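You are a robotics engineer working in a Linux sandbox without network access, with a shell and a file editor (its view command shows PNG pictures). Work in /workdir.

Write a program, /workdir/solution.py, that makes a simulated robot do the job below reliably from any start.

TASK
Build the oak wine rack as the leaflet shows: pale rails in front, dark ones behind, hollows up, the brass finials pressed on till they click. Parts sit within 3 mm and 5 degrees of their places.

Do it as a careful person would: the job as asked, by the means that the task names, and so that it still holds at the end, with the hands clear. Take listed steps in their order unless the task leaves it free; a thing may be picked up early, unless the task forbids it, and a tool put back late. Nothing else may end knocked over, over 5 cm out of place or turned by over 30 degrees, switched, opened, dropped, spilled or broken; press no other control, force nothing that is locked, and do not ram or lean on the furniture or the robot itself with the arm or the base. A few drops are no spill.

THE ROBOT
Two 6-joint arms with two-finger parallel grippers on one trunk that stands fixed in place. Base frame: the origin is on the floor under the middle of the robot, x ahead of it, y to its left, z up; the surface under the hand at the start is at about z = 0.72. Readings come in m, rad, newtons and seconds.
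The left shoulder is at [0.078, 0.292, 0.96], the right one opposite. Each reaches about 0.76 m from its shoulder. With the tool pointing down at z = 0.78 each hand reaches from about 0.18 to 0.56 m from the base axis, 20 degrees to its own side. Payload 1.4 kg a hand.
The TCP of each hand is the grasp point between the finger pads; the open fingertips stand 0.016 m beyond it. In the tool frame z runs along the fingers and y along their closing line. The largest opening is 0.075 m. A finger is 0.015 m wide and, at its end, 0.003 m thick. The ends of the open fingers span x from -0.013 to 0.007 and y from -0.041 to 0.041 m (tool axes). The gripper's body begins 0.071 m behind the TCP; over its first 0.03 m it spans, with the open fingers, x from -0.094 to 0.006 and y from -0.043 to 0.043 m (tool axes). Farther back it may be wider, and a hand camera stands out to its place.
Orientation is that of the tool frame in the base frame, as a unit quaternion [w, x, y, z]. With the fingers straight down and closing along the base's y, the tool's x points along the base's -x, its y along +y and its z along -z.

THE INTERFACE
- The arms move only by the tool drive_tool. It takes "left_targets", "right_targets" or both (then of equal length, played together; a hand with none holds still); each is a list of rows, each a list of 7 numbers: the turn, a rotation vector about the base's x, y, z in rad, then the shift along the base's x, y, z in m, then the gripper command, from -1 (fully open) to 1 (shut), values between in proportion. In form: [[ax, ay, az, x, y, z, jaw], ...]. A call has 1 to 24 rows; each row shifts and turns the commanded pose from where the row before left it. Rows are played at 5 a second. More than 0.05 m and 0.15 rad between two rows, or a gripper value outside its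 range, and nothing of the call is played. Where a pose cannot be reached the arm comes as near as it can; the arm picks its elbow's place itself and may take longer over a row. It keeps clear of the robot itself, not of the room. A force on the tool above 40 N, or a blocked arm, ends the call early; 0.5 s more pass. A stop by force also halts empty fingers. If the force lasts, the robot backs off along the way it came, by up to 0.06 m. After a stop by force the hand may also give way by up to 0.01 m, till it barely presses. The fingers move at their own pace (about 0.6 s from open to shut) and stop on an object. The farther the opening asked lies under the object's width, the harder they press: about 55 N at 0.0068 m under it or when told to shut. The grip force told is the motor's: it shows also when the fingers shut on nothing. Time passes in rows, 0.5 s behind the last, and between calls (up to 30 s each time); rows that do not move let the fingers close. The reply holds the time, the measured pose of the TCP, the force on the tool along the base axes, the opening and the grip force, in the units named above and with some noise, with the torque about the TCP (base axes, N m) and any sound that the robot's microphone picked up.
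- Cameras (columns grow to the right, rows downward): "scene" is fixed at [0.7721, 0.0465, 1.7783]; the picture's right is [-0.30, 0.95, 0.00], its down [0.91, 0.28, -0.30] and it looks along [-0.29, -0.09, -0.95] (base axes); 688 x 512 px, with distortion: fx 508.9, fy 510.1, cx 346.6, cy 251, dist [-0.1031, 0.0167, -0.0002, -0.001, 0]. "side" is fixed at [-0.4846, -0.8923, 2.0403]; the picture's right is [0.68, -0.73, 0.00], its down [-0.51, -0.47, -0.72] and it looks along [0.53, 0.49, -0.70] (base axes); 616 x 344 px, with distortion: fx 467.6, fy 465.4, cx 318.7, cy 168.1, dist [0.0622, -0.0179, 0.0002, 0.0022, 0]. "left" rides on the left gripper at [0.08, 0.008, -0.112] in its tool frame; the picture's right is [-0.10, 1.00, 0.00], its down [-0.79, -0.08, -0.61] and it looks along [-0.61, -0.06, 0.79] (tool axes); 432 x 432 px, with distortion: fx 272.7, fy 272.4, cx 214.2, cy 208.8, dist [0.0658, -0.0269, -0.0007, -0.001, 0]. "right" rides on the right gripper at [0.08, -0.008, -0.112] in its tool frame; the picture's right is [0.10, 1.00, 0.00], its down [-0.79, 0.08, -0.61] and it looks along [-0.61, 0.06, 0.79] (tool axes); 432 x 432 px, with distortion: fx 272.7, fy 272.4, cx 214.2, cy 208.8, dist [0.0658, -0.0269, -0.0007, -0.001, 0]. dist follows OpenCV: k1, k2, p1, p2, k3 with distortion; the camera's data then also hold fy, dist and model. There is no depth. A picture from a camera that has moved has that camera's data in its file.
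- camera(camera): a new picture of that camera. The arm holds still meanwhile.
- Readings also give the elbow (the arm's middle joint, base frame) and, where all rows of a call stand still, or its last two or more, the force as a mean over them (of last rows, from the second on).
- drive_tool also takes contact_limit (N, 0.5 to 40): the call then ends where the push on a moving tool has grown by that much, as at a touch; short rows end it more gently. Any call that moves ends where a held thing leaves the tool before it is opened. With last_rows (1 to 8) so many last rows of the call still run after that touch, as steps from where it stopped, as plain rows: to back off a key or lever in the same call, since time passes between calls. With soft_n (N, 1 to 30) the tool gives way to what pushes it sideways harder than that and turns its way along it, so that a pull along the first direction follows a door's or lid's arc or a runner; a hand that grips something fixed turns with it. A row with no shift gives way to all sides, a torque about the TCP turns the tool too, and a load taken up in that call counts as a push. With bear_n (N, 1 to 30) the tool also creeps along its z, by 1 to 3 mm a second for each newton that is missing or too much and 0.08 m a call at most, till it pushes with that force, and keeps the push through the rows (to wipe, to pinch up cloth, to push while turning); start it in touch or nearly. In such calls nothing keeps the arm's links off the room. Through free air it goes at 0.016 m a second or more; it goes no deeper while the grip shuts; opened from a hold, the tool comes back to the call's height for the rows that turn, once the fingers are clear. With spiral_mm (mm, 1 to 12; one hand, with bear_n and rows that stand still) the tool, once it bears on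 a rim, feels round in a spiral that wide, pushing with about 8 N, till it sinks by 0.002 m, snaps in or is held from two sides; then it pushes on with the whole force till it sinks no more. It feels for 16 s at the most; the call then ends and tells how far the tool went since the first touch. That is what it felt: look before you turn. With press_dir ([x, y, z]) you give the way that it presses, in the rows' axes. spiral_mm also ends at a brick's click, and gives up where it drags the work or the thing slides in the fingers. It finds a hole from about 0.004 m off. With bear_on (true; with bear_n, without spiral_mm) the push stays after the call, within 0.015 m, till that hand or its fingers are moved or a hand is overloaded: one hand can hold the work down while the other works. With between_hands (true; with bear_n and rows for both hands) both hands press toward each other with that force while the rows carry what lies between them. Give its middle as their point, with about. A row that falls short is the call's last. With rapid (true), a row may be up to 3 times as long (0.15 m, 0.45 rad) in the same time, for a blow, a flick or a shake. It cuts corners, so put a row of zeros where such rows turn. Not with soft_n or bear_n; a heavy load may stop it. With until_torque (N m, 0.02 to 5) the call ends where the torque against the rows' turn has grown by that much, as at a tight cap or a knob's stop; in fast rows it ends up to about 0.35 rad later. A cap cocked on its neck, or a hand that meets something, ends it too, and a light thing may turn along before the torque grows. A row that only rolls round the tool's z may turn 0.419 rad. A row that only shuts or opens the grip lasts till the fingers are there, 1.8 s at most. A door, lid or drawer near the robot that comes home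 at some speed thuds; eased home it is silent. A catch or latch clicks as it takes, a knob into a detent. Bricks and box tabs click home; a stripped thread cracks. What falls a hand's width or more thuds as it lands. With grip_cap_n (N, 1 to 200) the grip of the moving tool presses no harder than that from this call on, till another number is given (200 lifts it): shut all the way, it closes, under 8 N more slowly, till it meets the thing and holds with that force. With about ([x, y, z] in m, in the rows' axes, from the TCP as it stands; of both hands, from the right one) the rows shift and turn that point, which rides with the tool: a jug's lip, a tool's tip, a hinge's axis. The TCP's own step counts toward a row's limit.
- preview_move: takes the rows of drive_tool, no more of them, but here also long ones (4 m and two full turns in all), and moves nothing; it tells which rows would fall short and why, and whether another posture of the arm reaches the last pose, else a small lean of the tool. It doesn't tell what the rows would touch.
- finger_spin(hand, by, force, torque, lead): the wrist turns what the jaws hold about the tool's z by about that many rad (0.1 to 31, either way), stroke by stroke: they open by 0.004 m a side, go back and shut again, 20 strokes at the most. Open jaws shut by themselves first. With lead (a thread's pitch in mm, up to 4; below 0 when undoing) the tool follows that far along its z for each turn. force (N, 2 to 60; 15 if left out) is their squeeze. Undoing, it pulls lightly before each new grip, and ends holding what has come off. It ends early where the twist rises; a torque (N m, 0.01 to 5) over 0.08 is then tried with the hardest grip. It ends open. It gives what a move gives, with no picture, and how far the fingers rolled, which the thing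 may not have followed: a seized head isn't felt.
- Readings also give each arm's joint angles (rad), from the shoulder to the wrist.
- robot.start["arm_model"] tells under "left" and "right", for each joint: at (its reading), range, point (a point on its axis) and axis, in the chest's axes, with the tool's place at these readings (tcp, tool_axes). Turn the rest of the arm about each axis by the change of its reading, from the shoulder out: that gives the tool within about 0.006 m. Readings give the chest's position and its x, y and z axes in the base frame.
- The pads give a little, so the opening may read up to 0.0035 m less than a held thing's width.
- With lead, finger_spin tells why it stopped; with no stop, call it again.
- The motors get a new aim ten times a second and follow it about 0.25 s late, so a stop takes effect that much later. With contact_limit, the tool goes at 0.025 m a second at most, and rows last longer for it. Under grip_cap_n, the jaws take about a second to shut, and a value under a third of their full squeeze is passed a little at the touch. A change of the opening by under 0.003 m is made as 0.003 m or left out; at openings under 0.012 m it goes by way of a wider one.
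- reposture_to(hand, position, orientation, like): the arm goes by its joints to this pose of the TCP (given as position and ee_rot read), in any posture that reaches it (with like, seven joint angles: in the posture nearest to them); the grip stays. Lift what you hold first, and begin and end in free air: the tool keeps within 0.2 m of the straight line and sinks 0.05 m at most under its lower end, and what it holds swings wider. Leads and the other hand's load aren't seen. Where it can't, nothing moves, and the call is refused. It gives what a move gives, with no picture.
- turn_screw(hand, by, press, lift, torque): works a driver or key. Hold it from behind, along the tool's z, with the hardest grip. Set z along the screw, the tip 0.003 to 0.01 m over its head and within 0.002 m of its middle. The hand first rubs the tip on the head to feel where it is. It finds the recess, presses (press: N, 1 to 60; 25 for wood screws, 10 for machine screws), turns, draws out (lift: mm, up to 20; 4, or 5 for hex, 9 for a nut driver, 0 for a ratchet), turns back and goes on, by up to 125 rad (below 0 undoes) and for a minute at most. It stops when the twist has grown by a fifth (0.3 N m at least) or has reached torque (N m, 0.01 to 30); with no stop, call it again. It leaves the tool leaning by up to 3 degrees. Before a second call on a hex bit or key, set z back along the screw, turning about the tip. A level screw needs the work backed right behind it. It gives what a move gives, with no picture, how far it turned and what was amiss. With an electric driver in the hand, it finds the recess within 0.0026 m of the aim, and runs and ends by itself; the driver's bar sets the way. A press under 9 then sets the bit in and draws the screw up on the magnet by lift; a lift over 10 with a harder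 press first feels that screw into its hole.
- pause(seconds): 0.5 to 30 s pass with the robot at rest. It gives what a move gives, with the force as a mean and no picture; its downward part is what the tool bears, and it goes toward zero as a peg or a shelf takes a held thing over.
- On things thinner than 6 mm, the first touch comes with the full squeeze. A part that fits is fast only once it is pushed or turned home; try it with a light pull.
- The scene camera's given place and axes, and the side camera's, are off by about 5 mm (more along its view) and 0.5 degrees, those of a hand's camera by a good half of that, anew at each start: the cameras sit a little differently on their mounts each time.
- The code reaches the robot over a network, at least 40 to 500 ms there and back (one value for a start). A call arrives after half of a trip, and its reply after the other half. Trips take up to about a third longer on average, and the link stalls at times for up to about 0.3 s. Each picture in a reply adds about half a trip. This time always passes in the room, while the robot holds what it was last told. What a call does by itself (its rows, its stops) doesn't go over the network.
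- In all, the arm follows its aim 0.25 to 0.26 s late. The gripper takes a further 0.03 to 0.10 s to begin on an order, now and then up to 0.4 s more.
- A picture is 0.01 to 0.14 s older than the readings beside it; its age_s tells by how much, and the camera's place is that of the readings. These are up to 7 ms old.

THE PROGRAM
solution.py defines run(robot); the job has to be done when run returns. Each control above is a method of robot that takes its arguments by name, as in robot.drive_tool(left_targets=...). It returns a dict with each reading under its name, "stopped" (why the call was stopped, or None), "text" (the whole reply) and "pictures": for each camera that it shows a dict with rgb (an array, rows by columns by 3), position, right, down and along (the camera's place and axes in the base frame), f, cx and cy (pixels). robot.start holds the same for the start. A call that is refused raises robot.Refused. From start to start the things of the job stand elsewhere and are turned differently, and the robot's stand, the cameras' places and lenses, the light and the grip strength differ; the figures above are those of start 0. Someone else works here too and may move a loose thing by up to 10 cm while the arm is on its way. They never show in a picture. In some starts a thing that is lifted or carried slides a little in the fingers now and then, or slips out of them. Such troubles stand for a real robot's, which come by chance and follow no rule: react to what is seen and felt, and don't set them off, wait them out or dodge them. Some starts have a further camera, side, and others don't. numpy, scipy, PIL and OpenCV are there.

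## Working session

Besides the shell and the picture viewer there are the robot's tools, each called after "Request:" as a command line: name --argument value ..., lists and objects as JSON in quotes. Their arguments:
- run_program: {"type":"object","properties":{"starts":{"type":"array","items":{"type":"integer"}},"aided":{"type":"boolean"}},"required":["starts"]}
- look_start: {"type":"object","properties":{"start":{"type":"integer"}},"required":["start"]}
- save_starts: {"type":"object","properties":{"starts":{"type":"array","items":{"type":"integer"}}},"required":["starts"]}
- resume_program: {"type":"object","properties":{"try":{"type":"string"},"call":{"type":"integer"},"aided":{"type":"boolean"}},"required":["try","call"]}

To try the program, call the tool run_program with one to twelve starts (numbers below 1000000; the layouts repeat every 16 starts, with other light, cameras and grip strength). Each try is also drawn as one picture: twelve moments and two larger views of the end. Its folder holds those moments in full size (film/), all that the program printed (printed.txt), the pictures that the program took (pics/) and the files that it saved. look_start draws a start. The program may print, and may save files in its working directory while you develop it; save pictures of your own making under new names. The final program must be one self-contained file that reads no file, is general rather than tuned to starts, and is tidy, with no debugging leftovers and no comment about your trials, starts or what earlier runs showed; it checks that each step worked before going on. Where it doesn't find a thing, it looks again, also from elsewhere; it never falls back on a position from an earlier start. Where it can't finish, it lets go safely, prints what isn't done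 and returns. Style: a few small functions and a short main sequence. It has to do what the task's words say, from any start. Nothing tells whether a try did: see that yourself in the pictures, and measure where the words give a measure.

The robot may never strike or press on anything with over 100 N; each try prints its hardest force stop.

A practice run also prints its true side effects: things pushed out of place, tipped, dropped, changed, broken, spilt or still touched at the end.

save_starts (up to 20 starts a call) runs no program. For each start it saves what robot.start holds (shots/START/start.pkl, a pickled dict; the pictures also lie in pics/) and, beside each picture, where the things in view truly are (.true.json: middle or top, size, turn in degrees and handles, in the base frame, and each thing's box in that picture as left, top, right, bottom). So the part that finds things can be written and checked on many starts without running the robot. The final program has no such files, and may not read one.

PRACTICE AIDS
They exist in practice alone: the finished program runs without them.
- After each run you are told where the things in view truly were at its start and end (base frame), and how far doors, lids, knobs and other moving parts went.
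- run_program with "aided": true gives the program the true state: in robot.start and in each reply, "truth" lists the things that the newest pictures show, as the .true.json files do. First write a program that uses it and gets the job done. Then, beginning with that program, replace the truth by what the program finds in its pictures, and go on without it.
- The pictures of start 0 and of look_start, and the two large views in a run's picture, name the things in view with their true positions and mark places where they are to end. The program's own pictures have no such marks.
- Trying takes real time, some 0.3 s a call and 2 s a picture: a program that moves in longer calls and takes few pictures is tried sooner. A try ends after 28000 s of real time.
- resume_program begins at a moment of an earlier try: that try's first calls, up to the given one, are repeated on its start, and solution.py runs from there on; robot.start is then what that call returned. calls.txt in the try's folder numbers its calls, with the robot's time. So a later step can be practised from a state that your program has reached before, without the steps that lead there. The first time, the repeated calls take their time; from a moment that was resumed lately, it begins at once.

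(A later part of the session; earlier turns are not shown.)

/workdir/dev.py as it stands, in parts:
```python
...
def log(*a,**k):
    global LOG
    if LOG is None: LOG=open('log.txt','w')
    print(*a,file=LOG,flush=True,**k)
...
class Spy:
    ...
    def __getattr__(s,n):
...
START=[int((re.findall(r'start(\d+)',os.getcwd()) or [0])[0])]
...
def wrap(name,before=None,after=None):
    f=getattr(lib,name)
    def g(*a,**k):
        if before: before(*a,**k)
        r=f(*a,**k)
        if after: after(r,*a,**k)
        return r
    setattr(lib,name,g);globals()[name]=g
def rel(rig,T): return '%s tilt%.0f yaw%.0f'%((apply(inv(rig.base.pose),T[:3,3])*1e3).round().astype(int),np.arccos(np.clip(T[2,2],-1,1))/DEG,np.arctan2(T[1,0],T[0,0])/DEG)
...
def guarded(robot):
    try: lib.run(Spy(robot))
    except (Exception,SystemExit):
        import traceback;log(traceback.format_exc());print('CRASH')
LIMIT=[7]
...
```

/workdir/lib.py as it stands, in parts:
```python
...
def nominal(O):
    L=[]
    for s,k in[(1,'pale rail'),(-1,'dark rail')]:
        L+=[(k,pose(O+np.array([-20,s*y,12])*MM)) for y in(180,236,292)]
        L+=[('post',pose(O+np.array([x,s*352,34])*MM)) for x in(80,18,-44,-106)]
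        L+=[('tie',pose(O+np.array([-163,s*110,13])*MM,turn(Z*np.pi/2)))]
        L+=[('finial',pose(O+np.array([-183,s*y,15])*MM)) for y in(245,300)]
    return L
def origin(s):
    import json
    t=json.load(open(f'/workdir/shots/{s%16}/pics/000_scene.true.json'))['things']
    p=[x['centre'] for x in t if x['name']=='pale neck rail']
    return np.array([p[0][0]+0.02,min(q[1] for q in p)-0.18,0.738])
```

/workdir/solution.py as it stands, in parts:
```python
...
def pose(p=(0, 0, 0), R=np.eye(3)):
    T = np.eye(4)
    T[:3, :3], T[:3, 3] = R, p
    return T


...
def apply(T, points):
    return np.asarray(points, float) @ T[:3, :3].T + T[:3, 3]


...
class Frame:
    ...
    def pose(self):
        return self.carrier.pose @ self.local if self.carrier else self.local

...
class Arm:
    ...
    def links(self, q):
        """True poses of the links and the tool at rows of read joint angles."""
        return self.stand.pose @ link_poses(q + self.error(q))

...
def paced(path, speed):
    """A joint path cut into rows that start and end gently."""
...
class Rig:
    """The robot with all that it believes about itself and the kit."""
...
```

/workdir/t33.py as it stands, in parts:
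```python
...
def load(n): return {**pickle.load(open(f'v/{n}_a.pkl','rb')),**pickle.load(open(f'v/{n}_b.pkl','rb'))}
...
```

View /workdir/v/a.jpg

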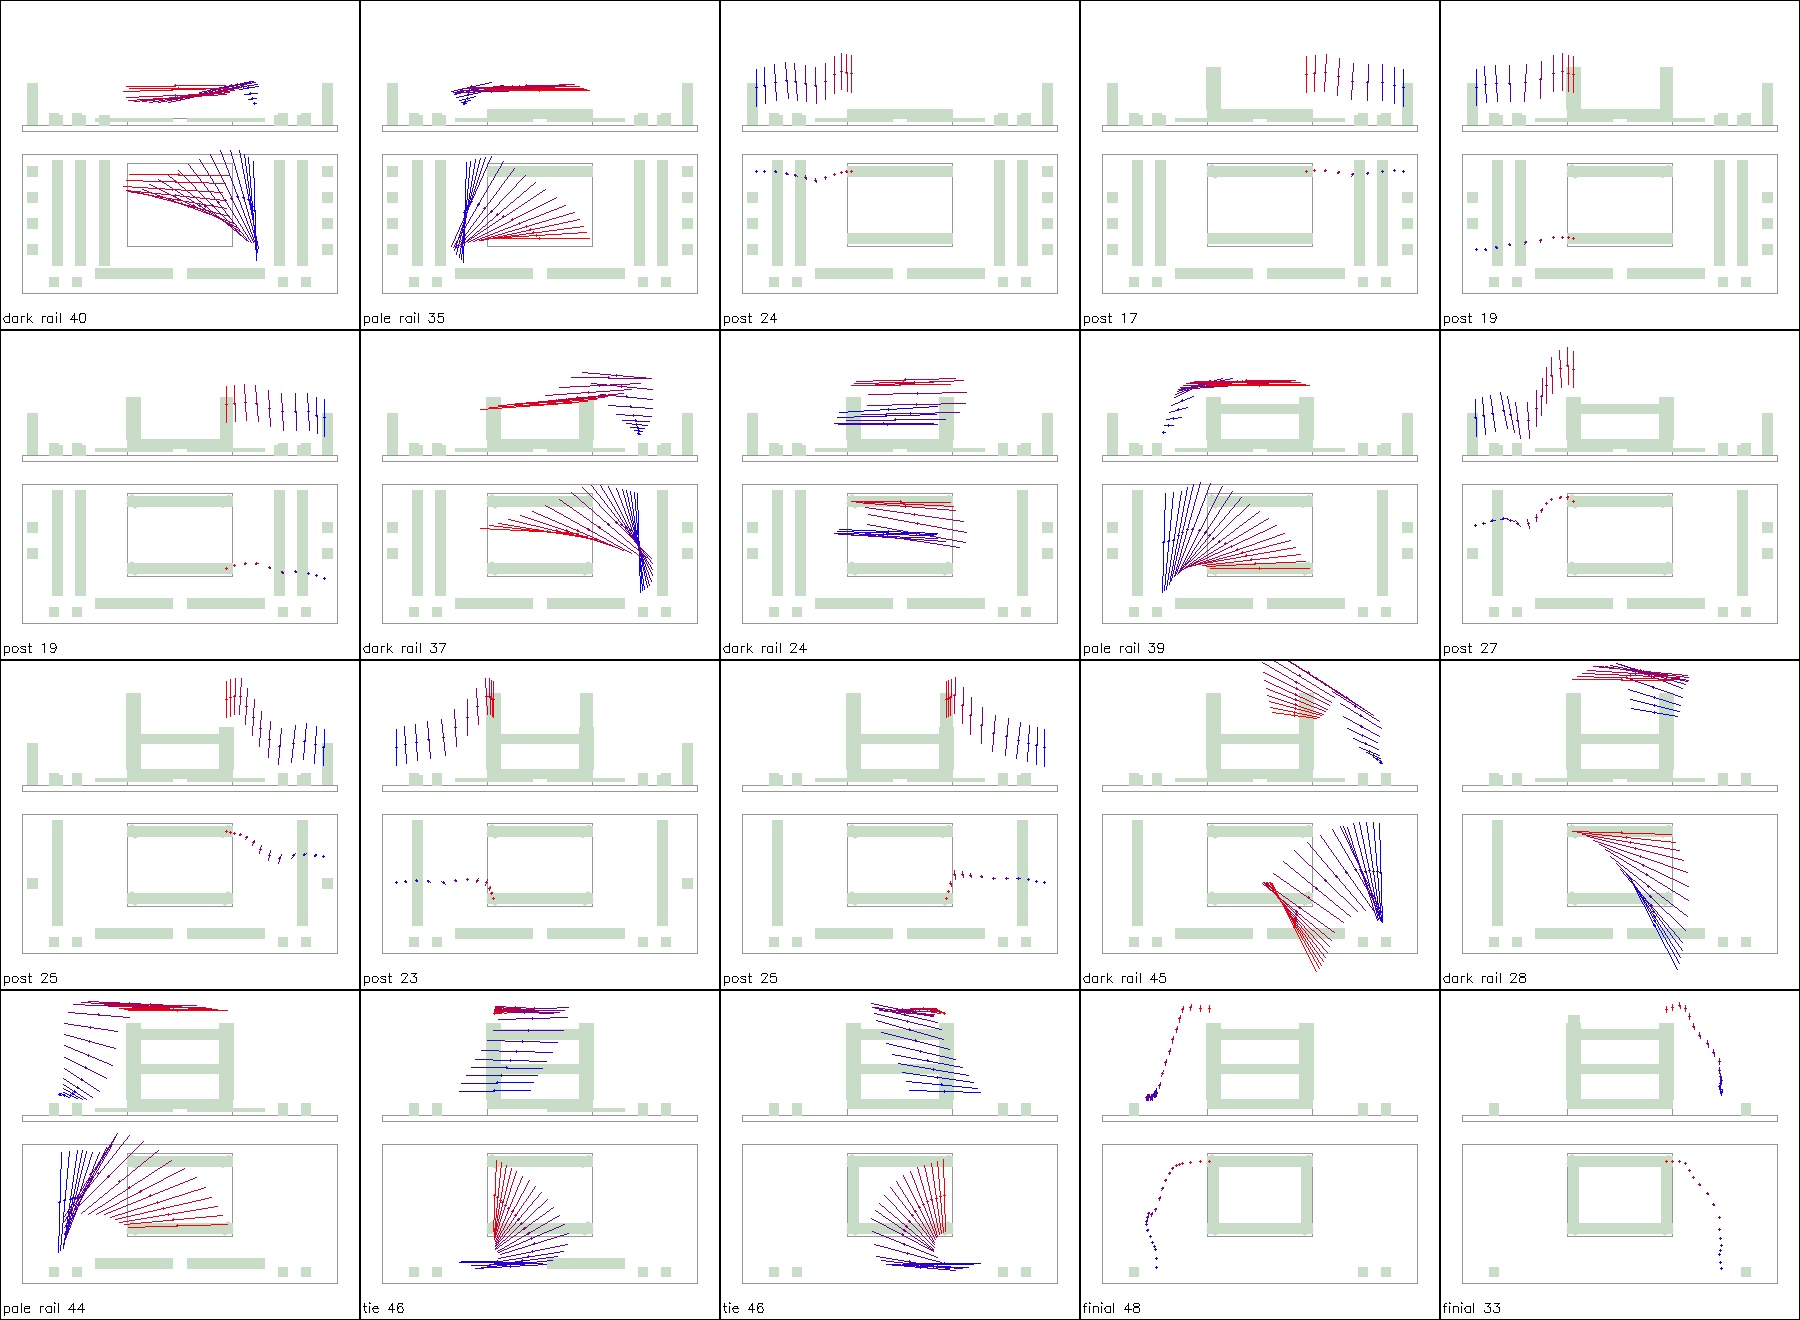

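```bash
cd /workdir && cat >> dev.py <<'E'

DROP=dict(p=0,first=0,rng=np.random.default_rng(START[0]+1000),row=None,seat=0)
_follow=Rig.follow
def follow(self,arm,path,speed,opening=None):
    DROP['row']=None;seat=next((i for i,s in enumerate(self.seats) if not s.done),0)
    if arm.held and speed>0.09 and seat>=DROP['first'] and DROP['rng'].uniform()<DROP['p']*(0.3 if DROP['seat']==seat+1 else 1):
        rows=paced([arm.q,*path],speed);DROP.update(row=int(DROP['rng'].uniform(0,0.85)*len(rows)),width=arm.grip.width,seat=seat+1)
        log('- DROP',arm.held.kind,'row',DROP['row'],'of',len(rows),rel(self,arm.links(rows[DROP['row']])[6,0]@arm.held.local))
    try: _follow(self,arm,path,speed,opening)
    finally: DROP['row']=None
Rig.follow=follow
def dropping(s,**k):
    f=s.__getattr__('drive_tool');key=next(x for x in k if x.endswith('targets'));r=DROP['row']
    if r is None: return f(**k)
    if r>=len(k[key]): DROP['row']-=len(k[key]);return f(**k)
    rows=[list(x) for x in k[key][:r+3]]
    for x in rows[r:]: x[6]=1-(DROP['width']+0.02)/0.0375
    f(**{key:rows});f(**{key:[[0]*6+[rows[-1][6]]]*3});o=dict(f(**{key:[[0]*6+[1.0]]*4}));o['stopped']='let fall';DROP['row']=None
    return o
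Spy.drive_tool=dropping
def odd(rig):
    O=origin(START[0]);N=np.array([T[:3,3]+(Z*0.021 if k=='post' else 0) for k,T in nominal(O)]+[apply(s.part.pose,s.part.shape.bounds.mean(0))-rig.base.pose[:3,3]+O for s in rig.seats if s.part])
    for t in getattr(rig.robot,'truth',None) or ():
        if np.linalg.norm(N-t['centre'],axis=1).min()>0.008: log('  ODD',t['name'],((t['centre']-O)*1e3).round(),{k:v for k,v in t.items() if k in('tilt','turn','yaw')})
wrap('search',None,lambda r,rig:(odd(rig),log('  lost',[p.kind for p in rig.lost])))
NONE=[2]
def _none(rig,seat,t):
    NONE[0]-='can be picked' in str(sys.exc_info()[1])
    if NONE[0]<=0: raise SystemExit
wrap('recover',_none)
E
cat > exp_drop.py <<'E'
import sys;sys.path.insert(0,'/workdir')
from dev import *
LIMIT[0]=25;DROP.update(p=0.45,first=[0,2,6,12][START[0]//16%4])
def run(robot): guarded(robot)
E
cp exp_drop.py solution.py; python3 -c "import solution"; python3 -c "
import json;print(json.load(open('shots/0/pics/000_scene.true.json'))['things'][2])"
```

```text
{'name': 'turned post', 'centre': [0.55, 0.262, 0.793], 'size': [0.024, 0.024, 0.11], 'yaw': -90.0, 'tilt': 0, 'foot_top_z': [0.738, 0.848], 'box': [473, 321, 495, 338]}
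```

Request:
run_program --starts '[5,14,18,31,33,39,52,61]' --aided true

```text
start 5: the program ran to its end; ended at 1130 s after 594 calls; force stops 0; side effects: none; picture: runs/023_start5/film.png
truly, at the start (base frame, m): pale neck rail middle [0.45, 0.04, 0.75], turned 0.0 degrees; dark bottle rail middle [0.45, -0.32, 0.75], turned 0.0 degrees; turned post middle [0.55, 0.212, 0.793], turned -90.0 degrees; turned post middle [0.488, 0.212, 0.793], turned -90.0 degrees; turned post middle [0.426, 0.212, 0.793], turned -90.0 degrees; turned post middle [0.364, 0.212, 0.793], turned -90.0 degrees; pale neck rail middle [0.45, 0.096, 0.75], turned 0.0 degrees; dark bottle rail middle [0.45, -0.376, 0.75], turned 0.0 degrees; turned post middle [0.55, -0.492, 0.793], turned -90.0 degrees; turned post middle [0.488, -0.492, 0.793], turned -90.0 degrees; turned post middle [0.426, -0.492, 0.793], turned -90.0 degrees; turned post middle [0.364, -0.492, 0.793], turned -90.0 degrees; pale neck rail middle [0.45, 0.152, 0.75], turned 0.0 degrees; dark bottle rail middle [0.45, -0.432, 0.75], turned 0.0 degrees; side tie middle [0.307, -0.03, 0.751], turned 0.0 degrees; side tie middle [0.307, -0.25, 0.751], turned 0.0 degrees
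truly, at the end (base frame, m): pale neck rail middle [0.39, -0.14, 0.766], turned -90.0 degrees; dark bottle rail middle [0.55, -0.14, 0.766], turned -90.0 degrees; turned post middle [0.551, -0.03, 0.925], turned -34.0 degrees; turned post middle [0.55, -0.03, 0.833], turned -137.0 degrees; turned post middle [0.39, -0.031, 0.925], turned -118.0 degrees; turned post middle [0.39, -0.031, 0.833], turned -120.0 degrees; pale neck rail middle [0.39, -0.14, 0.858], turned -90.0 degrees; dark bottle rail middle [0.55, -0.14, 0.858], turned 90.0 degrees; turned post middle [0.55, -0.25, 0.833], turned -60.0 degrees; turned post middle [0.541, -0.401, 0.762], turned -32.0 degrees; turned post middle [0.39, -0.25, 0.833], turned -60.0 degrees; turned post middle [0.55, -0.251, 0.925], turned -4.0 degrees; pale neck rail middle [0.45, 0.152, 0.75], turned 0.0 degrees; dark bottle rail middle [0.45, -0.432, 0.75], turned 0.0 degrees; side tie middle [0.307, -0.03, 0.751], turned 0.0 degrees; side tie middle [0.307, -0.25, 0.751], turned 0.0 degrees
dark rail, tier 1: let fall
post, tier 1: let fall
post, tier 1: let fall
post, tier 2: let fall
post, tier 2: let fall
post, tier 2: no post can be picked up
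post, tier 2: no post can be picked up
CRASH

start 14: the program ran to its end; ended at 1061 s after 511 calls; force stops 0; side effects: none; picture: runs/023_start14/film.png
truly, at the start (base frame, m): pale neck rail middle [0.4, 0.19, 0.75], turned 0.0 degrees; dark bottle rail middle [0.4, -0.17, 0.75], turned 0.0 degrees; turned post middle [0.5, 0.362, 0.793], turned -90.0 degrees; turned post middle [0.438, 0.362, 0.793], turned -90.0 degrees; turned post middle [0.376, 0.362, 0.793], turned -90.0 degrees; turned post middle [0.314, 0.362, 0.793], turned -90.0 degrees; pale neck rail middle [0.4, 0.246, 0.75], turned 0.0 degrees; dark bottle rail middle [0.4, -0.226, 0.75], turned 0.0 degrees; turned post middle [0.5, -0.342, 0.793], turned -90.0 degrees; turned post middle [0.438, -0.342, 0.793], turned -90.0 degrees; turned post middle [0.376, -0.342, 0.793], turned -90.0 degrees; turned post middle [0.314, -0.342, 0.793], turned -90.0 degrees; pale neck rail middle [0.4, 0.302, 0.75], turned 0.0 degrees; dark bottle rail middle [0.4, -0.282, 0.75], turned 0.0 degrees; side tie middle [0.257, 0.12, 0.751], turned 0.0 degrees; side tie middle [0.257, -0.1, 0.751], turned 0.0 degrees
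truly, at the end (base frame, m): pale neck rail middle [0.34, 0.01, 0.766], turned -90.0 degrees; dark bottle rail middle [0.5, 0.009, 0.766], turned 90.0 degrees; turned post middle [0.5, 0.12, 0.833], turned -119.0 degrees; turned post middle [0.5, 0.119, 0.925], turned -136.0 degrees; turned post middle [0.34, 0.12, 0.925], turned -134.0 degrees; turned post middle [0.34, 0.12, 0.833], turned -135.0 degrees; pale neck rail middle [0.34, 0.01, 0.858], turned -90.0 degrees; dark bottle rail middle [0.501, 0.01, 0.858], turned 90.0 degrees; turned post middle [0.5, -0.1, 0.833], turned -56.0 degrees; turned post middle [0.5, -0.099, 0.925], turned -58.0 degrees; turned post middle [0.34, -0.1, 0.833], turned -45.0 degrees; turned post middle [0.431, -0.088, 0.766], turned -77.0 degrees; pale neck rail middle [0.4, 0.302, 0.75], turned 0.0 degrees; dark bottle rail middle [0.4, -0.282, 0.75], turned 0.0 degrees; side tie middle [0.257, 0.12, 0.751], turned 0.0 degrees; side tie middle [0.257, -0.1, 0.751], turned 0.0 degrees
dark rail, tier 1: let fall
post, tier 1: let fall
post, tier 2: let fall
post, tier 2: let fall
post, tier 2: let fall
post, tier 2: no post can be picked up
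post, tier 2: no post can be picked up
CRASH

start 18: the program ran to its end; ended at 1186 s after 625 calls; force stops 0; side effects: none; picture: runs/023_start18/film.png
truly, at the start (base frame, m): pale neck rail middle [0.55, 0.19, 0.75], turned 0.0 degrees; dark bottle rail middle [0.55, -0.17, 0.75], turned 0.0 degrees; turned post middle [0.65, 0.362, 0.793], turned -90.0 degrees; turned post middle [0.588, 0.362, 0.793], turned -90.0 degrees; turned post middle [0.526, 0.362, 0.793], turned -90.0 degrees; turned post middle [0.464, 0.362, 0.793], turned -90.0 degrees; pale neck rail middle [0.55, 0.246, 0.75], turned 0.0 degrees; dark bottle rail middle [0.55, -0.226, 0.75], turned 0.0 degrees; turned post middle [0.65, -0.342, 0.793], turned -90.0 degrees; turned post middle [0.588, -0.342, 0.793], turned -90.0 degrees; turned post middle [0.526, -0.342, 0.793], turned -90.0 degrees; turned post middle [0.464, -0.342, 0.793], turned -90.0 degrees; pale neck rail middle [0.55, 0.302, 0.75], turned 0.0 degrees; dark bottle rail middle [0.55, -0.282, 0.75], turned 0.0 degrees; side tie middle [0.407, 0.12, 0.751], turned 0.0 degrees; side tie middle [0.407, -0.1, 0.751], turned 0.0 degrees
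truly, at the end (base frame, m): pale neck rail middle [0.49, 0.01, 0.766], turned -90.0 degrees; dark bottle rail middle [0.65, 0.011, 0.766], turned 90.0 degrees; turned post middle [0.65, 0.119, 0.925], turned -134.0 degrees; turned post middle [0.65, 0.12, 0.833], turned -179.0 degrees; turned post middle [0.748, 0.602, 0.732], turned 36.0 degrees; turned post middle [0.49, 0.12, 0.833], turned -122.0 degrees; pale neck rail middle [0.49, 0.01, 0.858], turned -90.0 degrees; dark bottle rail middle [0.626, -0.048, 0.781], turned 33.0 degrees; turned post middle [0.948, -0.269, 0.732], turned 151.0 degrees; turned post middle [0.65, -0.1, 0.833], turned 34.0 degrees; turned post middle [0.65, -0.1, 0.925], turned -59.0 degrees; turned post middle [0.49, -0.1, 0.833], turned -57.0 degrees; pale neck rail middle [0.55, 0.302, 0.75], turned 0.0 degrees; dark bottle rail middle [0.651, 0.01, 0.858], turned 90.0 degrees; side tie middle [0.407, 0.12, 0.751], turned 0.0 degrees; side tie middle [0.407, -0.1, 0.751], turned 0.0 degrees
post, tier 1: the post does not go over its pegs
dark rail, tier 2: let fall
post, tier 2: let fall
post, tier 2: let fall
post, tier 2: no post can be picked up
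post, tier 2: no post can be picked up
CRASH

start 31: the program ran to its end; ended at 1421 s after 691 calls; force stops 0; side effects: wine rack post6 on the floor; picture: runs/023_start31/film.png
truly, at the start (base frame, m): pale neck rail middle [0.45, 0.14, 0.75], turned 0.0 degrees; dark bottle rail middle [0.45, -0.22, 0.75], turned 0.0 degrees; turned post middle [0.55, 0.312, 0.793], turned -90.0 degrees; turned post middle [0.488, 0.312, 0.793], turned -90.0 degrees; turned post middle [0.426, 0.312, 0.793], turned -90.0 degrees; turned post middle [0.364, 0.312, 0.793], turned -90.0 degrees; pale neck rail middle [0.45, 0.196, 0.75], turned 0.0 degrees; dark bottle rail middle [0.45, -0.276, 0.75], turned 0.0 degrees; turned post middle [0.55, -0.392, 0.793], turned -90.0 degrees; turned post middle [0.488, -0.392, 0.793], turned -90.0 degrees; turned post middle [0.426, -0.392, 0.793], turned -90.0 degrees; turned post middle [0.364, -0.392, 0.793], turned -90.0 degrees; pale neck rail middle [0.45, 0.252, 0.75], turned 0.0 degrees; dark bottle rail middle [0.45, -0.332, 0.75], turned 0.0 degrees; side tie middle [0.307, 0.07, 0.751], turned 0.0 degrees; side tie middle [0.307, -0.15, 0.751], turned 0.0 degrees
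truly, at the end (base frame, m): pale neck rail middle [0.48, 0.116, 0.75], turned 0.0 degrees; dark bottle rail middle [0.55, -0.041, 0.766], turned 90.0 degrees; turned post middle [0.55, 0.069, 0.833], turned -104.0 degrees; turned post middle [0.55, -0.15, 0.925], turned 132.0 degrees; turned post middle [0.55, 0.069, 0.925], turned -33.0 degrees; turned post middle [0.39, 0.069, 0.833], turned -120.0 degrees; pale neck rail middle [0.39, -0.041, 0.766], turned -90.0 degrees; dark bottle rail middle [0.461, -0.103, 0.766], turned 66.0 degrees; turned post middle [0.55, -0.15, 0.833], turned -63.0 degrees; turned post middle [0.39, 0.069, 0.925], turned 176.0 degrees; turned post middle [0.475, -0.727, 0.012], turned 13.0 degrees; turned post middle [0.39, -0.15, 0.833], turned -44.0 degrees; pale neck rail middle [0.39, -0.04, 0.858], turned -90.0 degrees; dark bottle rail middle [0.55, -0.041, 0.858], turned 90.0 degrees; side tie middle [0.307, 0.07, 0.751], turned 0.0 degrees; side tie middle [0.307, -0.15, 0.751], turned 0.0 degrees
pale rail, tier 1: the pale rail is not seen where it should be
dark rail, tier 2: let fall
dark rail, tier 2: let fall
pale rail, tier 2: let fall
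post, tier 2: let fall
post, tier 2: let fall
post, tier 2: let fall
post, tier 2: no post can be picked up
post, tier 2: no post can be picked up
CRASH

start 33: the program ran to its end; ended at 1747 s after 865 calls; force stops 0; side effects: wine rack tie0 on the floor; picture: runs/023_start33/film.png
truly, at the start (base frame, m): pale neck rail middle [0.5, 0.14, 0.75], turned 0.0 degrees; dark bottle rail middle [0.5, -0.22, 0.75], turned 0.0 degrees; turned post middle [0.6, 0.312, 0.793], turned -90.0 degrees; turned post middle [0.538, 0.312, 0.793], turned -90.0 degrees; turned post middle [0.476, 0.312, 0.793], turned -90.0 degrees; turned post middle [0.414, 0.312, 0.793], turned -90.0 degrees; pale neck rail middle [0.5, 0.196, 0.75], turned 0.0 degrees; dark bottle rail middle [0.5, -0.276, 0.75], turned 0.0 degrees; turned post middle [0.6, -0.392, 0.793], turned -90.0 degrees; turned post middle [0.538, -0.392, 0.793], turned -90.0 degrees; turned post middle [0.476, -0.392, 0.793], turned -90.0 degrees; turned post middle [0.414, -0.392, 0.793], turned -90.0 degrees; pale neck rail middle [0.5, 0.252, 0.75], turned 0.0 degrees; dark bottle rail middle [0.5, -0.332, 0.75], turned 0.0 degrees; side tie middle [0.357, 0.07, 0.751], turned 0.0 degrees; side tie middle [0.357, -0.15, 0.751], turned 0.0 degrees
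truly, at the end (base frame, m): pale neck rail middle [0.439, -0.04, 0.766], turned -90.0 degrees; dark bottle rail middle [0.599, -0.041, 0.766], turned 90.0 degrees; turned post middle [0.6, 0.069, 0.925], turned -137.0 degrees; turned post middle [0.6, 0.069, 0.833], turned 179.0 degrees; turned post middle [0.44, 0.069, 0.925], turned -120.0 degrees; turned post middle [0.44, 0.069, 0.833], turned -120.0 degrees; pale neck rail middle [0.44, -0.04, 0.858], turned -90.0 degrees; dark bottle rail middle [0.6, -0.041, 0.858], turned 90.0 degrees; turned post middle [0.599, -0.15, 0.833], turned -44.0 degrees; turned post middle [0.6, -0.15, 0.925], turned 16.0 degrees; turned post middle [0.439, -0.15, 0.925], turned -60.0 degrees; turned post middle [0.439, -0.15, 0.833], turned -59.0 degrees; pale neck rail middle [0.439, -0.04, 0.95], turned -90.0 degrees; dark bottle rail middle [0.6, -0.041, 0.95], turned 90.0 degrees; side tie middle [0.012, -0.166, 0.004], turned -73.0 degrees; side tie middle [0.52, 0.069, 0.966], turned 90.0 degrees
post, tier 2: the post is not seen where it should be
dark rail, tier 3: let fall
tie, tier 3: let fall
tie, tier 3: let fall
tie, tier 3: no tie can be picked up
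tie, tier 3: no tie can be picked up
CRASH

start 39: the program ran to its end; ended at 1167 s after 643 calls; force stops 0; side effects: none; picture: runs/023_start39/film.png
truly, at the start (base frame, m): pale neck rail middle [0.45, 0.24, 0.75], turned 0.0 degrees; dark bottle rail middle [0.45, -0.12, 0.75], turned 0.0 degrees; turned post middle [0.55, 0.412, 0.793], turned -90.0 degrees; turned post middle [0.488, 0.412, 0.793], turned -90.0 degrees; turned post middle [0.426, 0.412, 0.793], turned -90.0 degrees; turned post middle [0.364, 0.412, 0.793], turned -90.0 degrees; pale neck rail middle [0.45, 0.296, 0.75], turned 0.0 degrees; dark bottle rail middle [0.45, -0.176, 0.75], turned 0.0 degrees; turned post middle [0.55, -0.292, 0.793], turned -90.0 degrees; turned post middle [0.488, -0.292, 0.793], turned -90.0 degrees; turned post middle [0.426, -0.292, 0.793], turned -90.0 degrees; turned post middle [0.364, -0.292, 0.793], turned -90.0 degrees; pale neck rail middle [0.45, 0.352, 0.75], turned 0.0 degrees; dark bottle rail middle [0.45, -0.232, 0.75], turned 0.0 degrees; side tie middle [0.307, 0.17, 0.751], turned 0.0 degrees; side tie middle [0.307, -0.05, 0.751], turned 0.0 degrees
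truly, at the end (base frame, m): pale neck rail middle [0.39, 0.06, 0.766], turned -90.0 degrees; dark bottle rail middle [0.55, 0.06, 0.766], turned -90.0 degrees; turned post middle [0.55, 0.17, 0.833], turned -123.0 degrees; turned post middle [0.55, 0.17, 0.925], turned -122.0 degrees; turned post middle [0.39, 0.169, 0.925], turned -118.0 degrees; turned post middle [0.39, 0.17, 0.833], turned -119.0 degrees; pale neck rail middle [0.39, 0.059, 0.858], turned -90.0 degrees; dark bottle rail middle [0.55, 0.06, 0.858], turned 90.0 degrees; turned post middle [0.55, -0.05, 0.833], turned -89.0 degrees; turned post middle [0.55, -0.05, 0.925], turned -60.0 degrees; turned post middle [0.39, -0.05, 0.925], turned -74.0 degrees; turned post middle [0.39, -0.05, 0.833], turned -78.0 degrees; pale neck rail middle [0.39, 0.059, 0.95], turned -90.0 degrees; dark bottle rail middle [0.55, 0.06, 0.95], turned 90.0 degrees; side tie middle [0.311, 0.321, 0.747], turned 61.0 degrees; side tie middle [0.47, 0.17, 0.966], turned 90.0 degrees
tie, tier 3: let fall
tie, tier 3: no tie can be picked up
tie, tier 3: no tie can be picked up
CRASH

start 52: the program ran to its end; ended at 896 s after 473 calls; force stops 0; side effects: none; picture: runs/023_start52/film.png
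truly, at the start (base frame, m): pale neck rail middle [0.45, 0.09, 0.75], turned 0.0 degrees; dark bottle rail middle [0.45, -0.27, 0.75], turned 0.0 degrees; turned post middle [0.55, 0.262, 0.793], turned -90.0 degrees; turned post middle [0.488, 0.262, 0.793], turned -90.0 degrees; turned post middle [0.426, 0.262, 0.793], turned -90.0 degrees; turned post middle [0.364, 0.262, 0.793], turned -90.0 degrees; pale neck rail middle [0.45, 0.146, 0.75], turned 0.0 degrees; dark bottle rail middle [0.45, -0.326, 0.75], turned 0.0 degrees; turned post middle [0.55, -0.442, 0.793], turned -90.0 degrees; turned post middle [0.488, -0.442, 0.793], turned -90.0 degrees; turned post middle [0.426, -0.442, 0.793], turned -90.0 degrees; turned post middle [0.364, -0.442, 0.793], turned -90.0 degrees; pale neck rail middle [0.45, 0.202, 0.75], turned 0.0 degrees; dark bottle rail middle [0.45, -0.382, 0.75], turned 0.0 degrees; side tie middle [0.307, 0.02, 0.751], turned 0.0 degrees; side tie middle [0.307, -0.2, 0.751], turned 0.0 degrees
truly, at the end (base frame, m): pale neck rail middle [0.39, -0.09, 0.766], turned -90.0 degrees; dark bottle rail middle [0.55, -0.091, 0.766], turned 90.0 degrees; turned post middle [0.55, 0.02, 0.833], turned -92.0 degrees; turned post middle [0.55, 0.02, 0.925], turned -120.0 degrees; turned post middle [0.55, -0.201, 0.925], turned -140.0 degrees; turned post middle [0.39, 0.02, 0.833], turned -122.0 degrees; pale neck rail middle [0.39, -0.09, 0.858], turned -90.0 degrees; dark bottle rail middle [0.549, -0.09, 0.858], turned 90.0 degrees; turned post middle [0.39, 0.02, 0.925], turned -30.0 degrees; turned post middle [0.488, -0.442, 0.793], turned -90.0 degrees; turned post middle [0.55, -0.2, 0.833], turned -59.0 degrees; turned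 post middle [0.39, -0.2, 0.833], turned -58.0 degrees; pale neck rail middle [0.45, 0.202, 0.75], turned 0.0 degrees; dark bottle rail middle [0.476, -0.367, 0.75], turned 1.0 degrees; side tie middle [0.307, 0.02, 0.751], turned 0.0 degrees; side tie middle [0.307, -0.2, 0.751], turned 0.0 degrees
post, tier 2: no post can be picked up
post, tier 2: no post can be picked up
CRASH

start 61: the program ran to its end; ended at 1767 s after 954 calls; force stops 0; side effects: none; picture: runs/023_start61/film.png
truly, at the start (base frame, m): pale neck rail middle [0.5, 0.24, 0.75], turned 0.0 degrees; dark bottle rail middle [0.5, -0.12, 0.75], turned 0.0 degrees; turned post middle [0.6, 0.412, 0.793], turned -90.0 degrees; turned post middle [0.538, 0.412, 0.793], turned -90.0 degrees; turned post middle [0.476, 0.412, 0.793], turned -90.0 degrees; turned post middle [0.414, 0.412, 0.793], turned -90.0 degrees; pale neck rail middle [0.5, 0.296, 0.75], turned 0.0 degrees; dark bottle rail middle [0.5, -0.176, 0.75], turned 0.0 degrees; turned post middle [0.6, -0.292, 0.793], turned -90.0 degrees; turned post middle [0.538, -0.292, 0.793], turned -90.0 degrees; turned post middle [0.476, -0.292, 0.793], turned -90.0 degrees; turned post middle [0.414, -0.292, 0.793], turned -90.0 degrees; pale neck rail middle [0.5, 0.352, 0.75], turned 0.0 degrees; dark bottle rail middle [0.5, -0.232, 0.75], turned 0.0 degrees; side tie middle [0.357, 0.17, 0.751], turned 0.0 degrees; side tie middle [0.357, -0.05, 0.751], turned 0.0 degrees
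truly, at the end (base frame, m): pale neck rail middle [0.44, 0.06, 0.766], turned -90.0 degrees; dark bottle rail middle [0.6, 0.06, 0.766], turned -90.0 degrees; turned post middle [0.601, 0.17, 0.833], turned -119.0 degrees; turned post middle [0.601, 0.17, 0.925], turned -106.0 degrees; turned post middle [0.44, 0.17, 0.925], turned -120.0 degrees; turned post middle [0.441, 0.17, 0.833], turned -119.0 degrees; pale neck rail middle [0.441, 0.059, 0.858], turned -90.0 degrees; dark bottle rail middle [0.601, 0.059, 0.858], turned -90.0 degrees; turned post middle [0.6, -0.05, 0.925], turned -29.0 degrees; turned post middle [0.6, -0.05, 0.833], turned 18.0 degrees; turned post middle [0.44, -0.05, 0.925], turned -60.0 degrees; turned post middle [0.44, -0.05, 0.833], turned -60.0 degrees; pale neck rail middle [0.44, 0.059, 0.95], turned -90.0 degrees; dark bottle rail middle [0.6, 0.059, 0.95], turned 90.0 degrees; side tie middle [0.52, 0.17, 0.966], turned 90.0 degrees; side tie middle [0.52, -0.05, 0.966], turned 90.0 degrees
dark rail, tier 1: the dark rail does not go over its pegs
pale rail, tier 3: let fall
tie, tier 3: let fall
tie, tier 3: let fall
finial, tier 3: stopped in row 7 (left hand): the held thing left the tool; the commanded pose is now the measured one
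The rack is built.
```

```bash
cd /workdir && ls && wc -l src/*.py && ls runs | tail -20 && df -h . | tail -1
```

```text
__pycache__
build.py
dev.py
dev0.py
dry.py
dv.py
e1.py
e2.py
e3.py
e4.py
ed.py
exp_direct.py
exp_drop.py
exp_full.py
exp_press.py
fits.pkl
fits2.pkl
full_dev.py
geo_fit.py
kin0.py
lib.py
lib0.py
lv.py
mont.py
pics
runs
shots
solution.py
src
src_old
start0
t1.py
t10.py
t11.py
t12.py
t13.py
t14.py
t15.py
t16.py
t17.py
t18.py
t19.py
t2.py
t20.py
t21.py
t22.py
t23.py
t24.py
t25.py
t26.py
t27.py
t28.py
t29.py
t3.py
t30.py
t31.py
t32.py
t33.py
t34.py
t35.py
t36.py
t37.py
t38.py
t39.py
t4.py
t5.py
t6.py
t7.py
t8.py
t9.py
v
   71 src/a_geom.py
  217 src/b_shapes.py
  203 src/c_vision.py
  129 src/d_belief.py
   44 src/e_kit.py
   97 src/f_body.py
  122 src/g_arm.py
  273 src/h_rig.py
  118 src/h_search.py
  158 src/i_plan.py
  287 src/j_skills.py
  254 src/k_job.py
 1973 total
021_start36
021_start39
021_start43
021_start46
022_start19
022_start21
022_start22
022_start24
022_start25
022_start26
022_start28
022_start31
023_start14
023_start18
023_start31
023_start33
023_start39
023_start5
023_start52
023_start61
/dev/vda        252G   22G   60G  28% /
```

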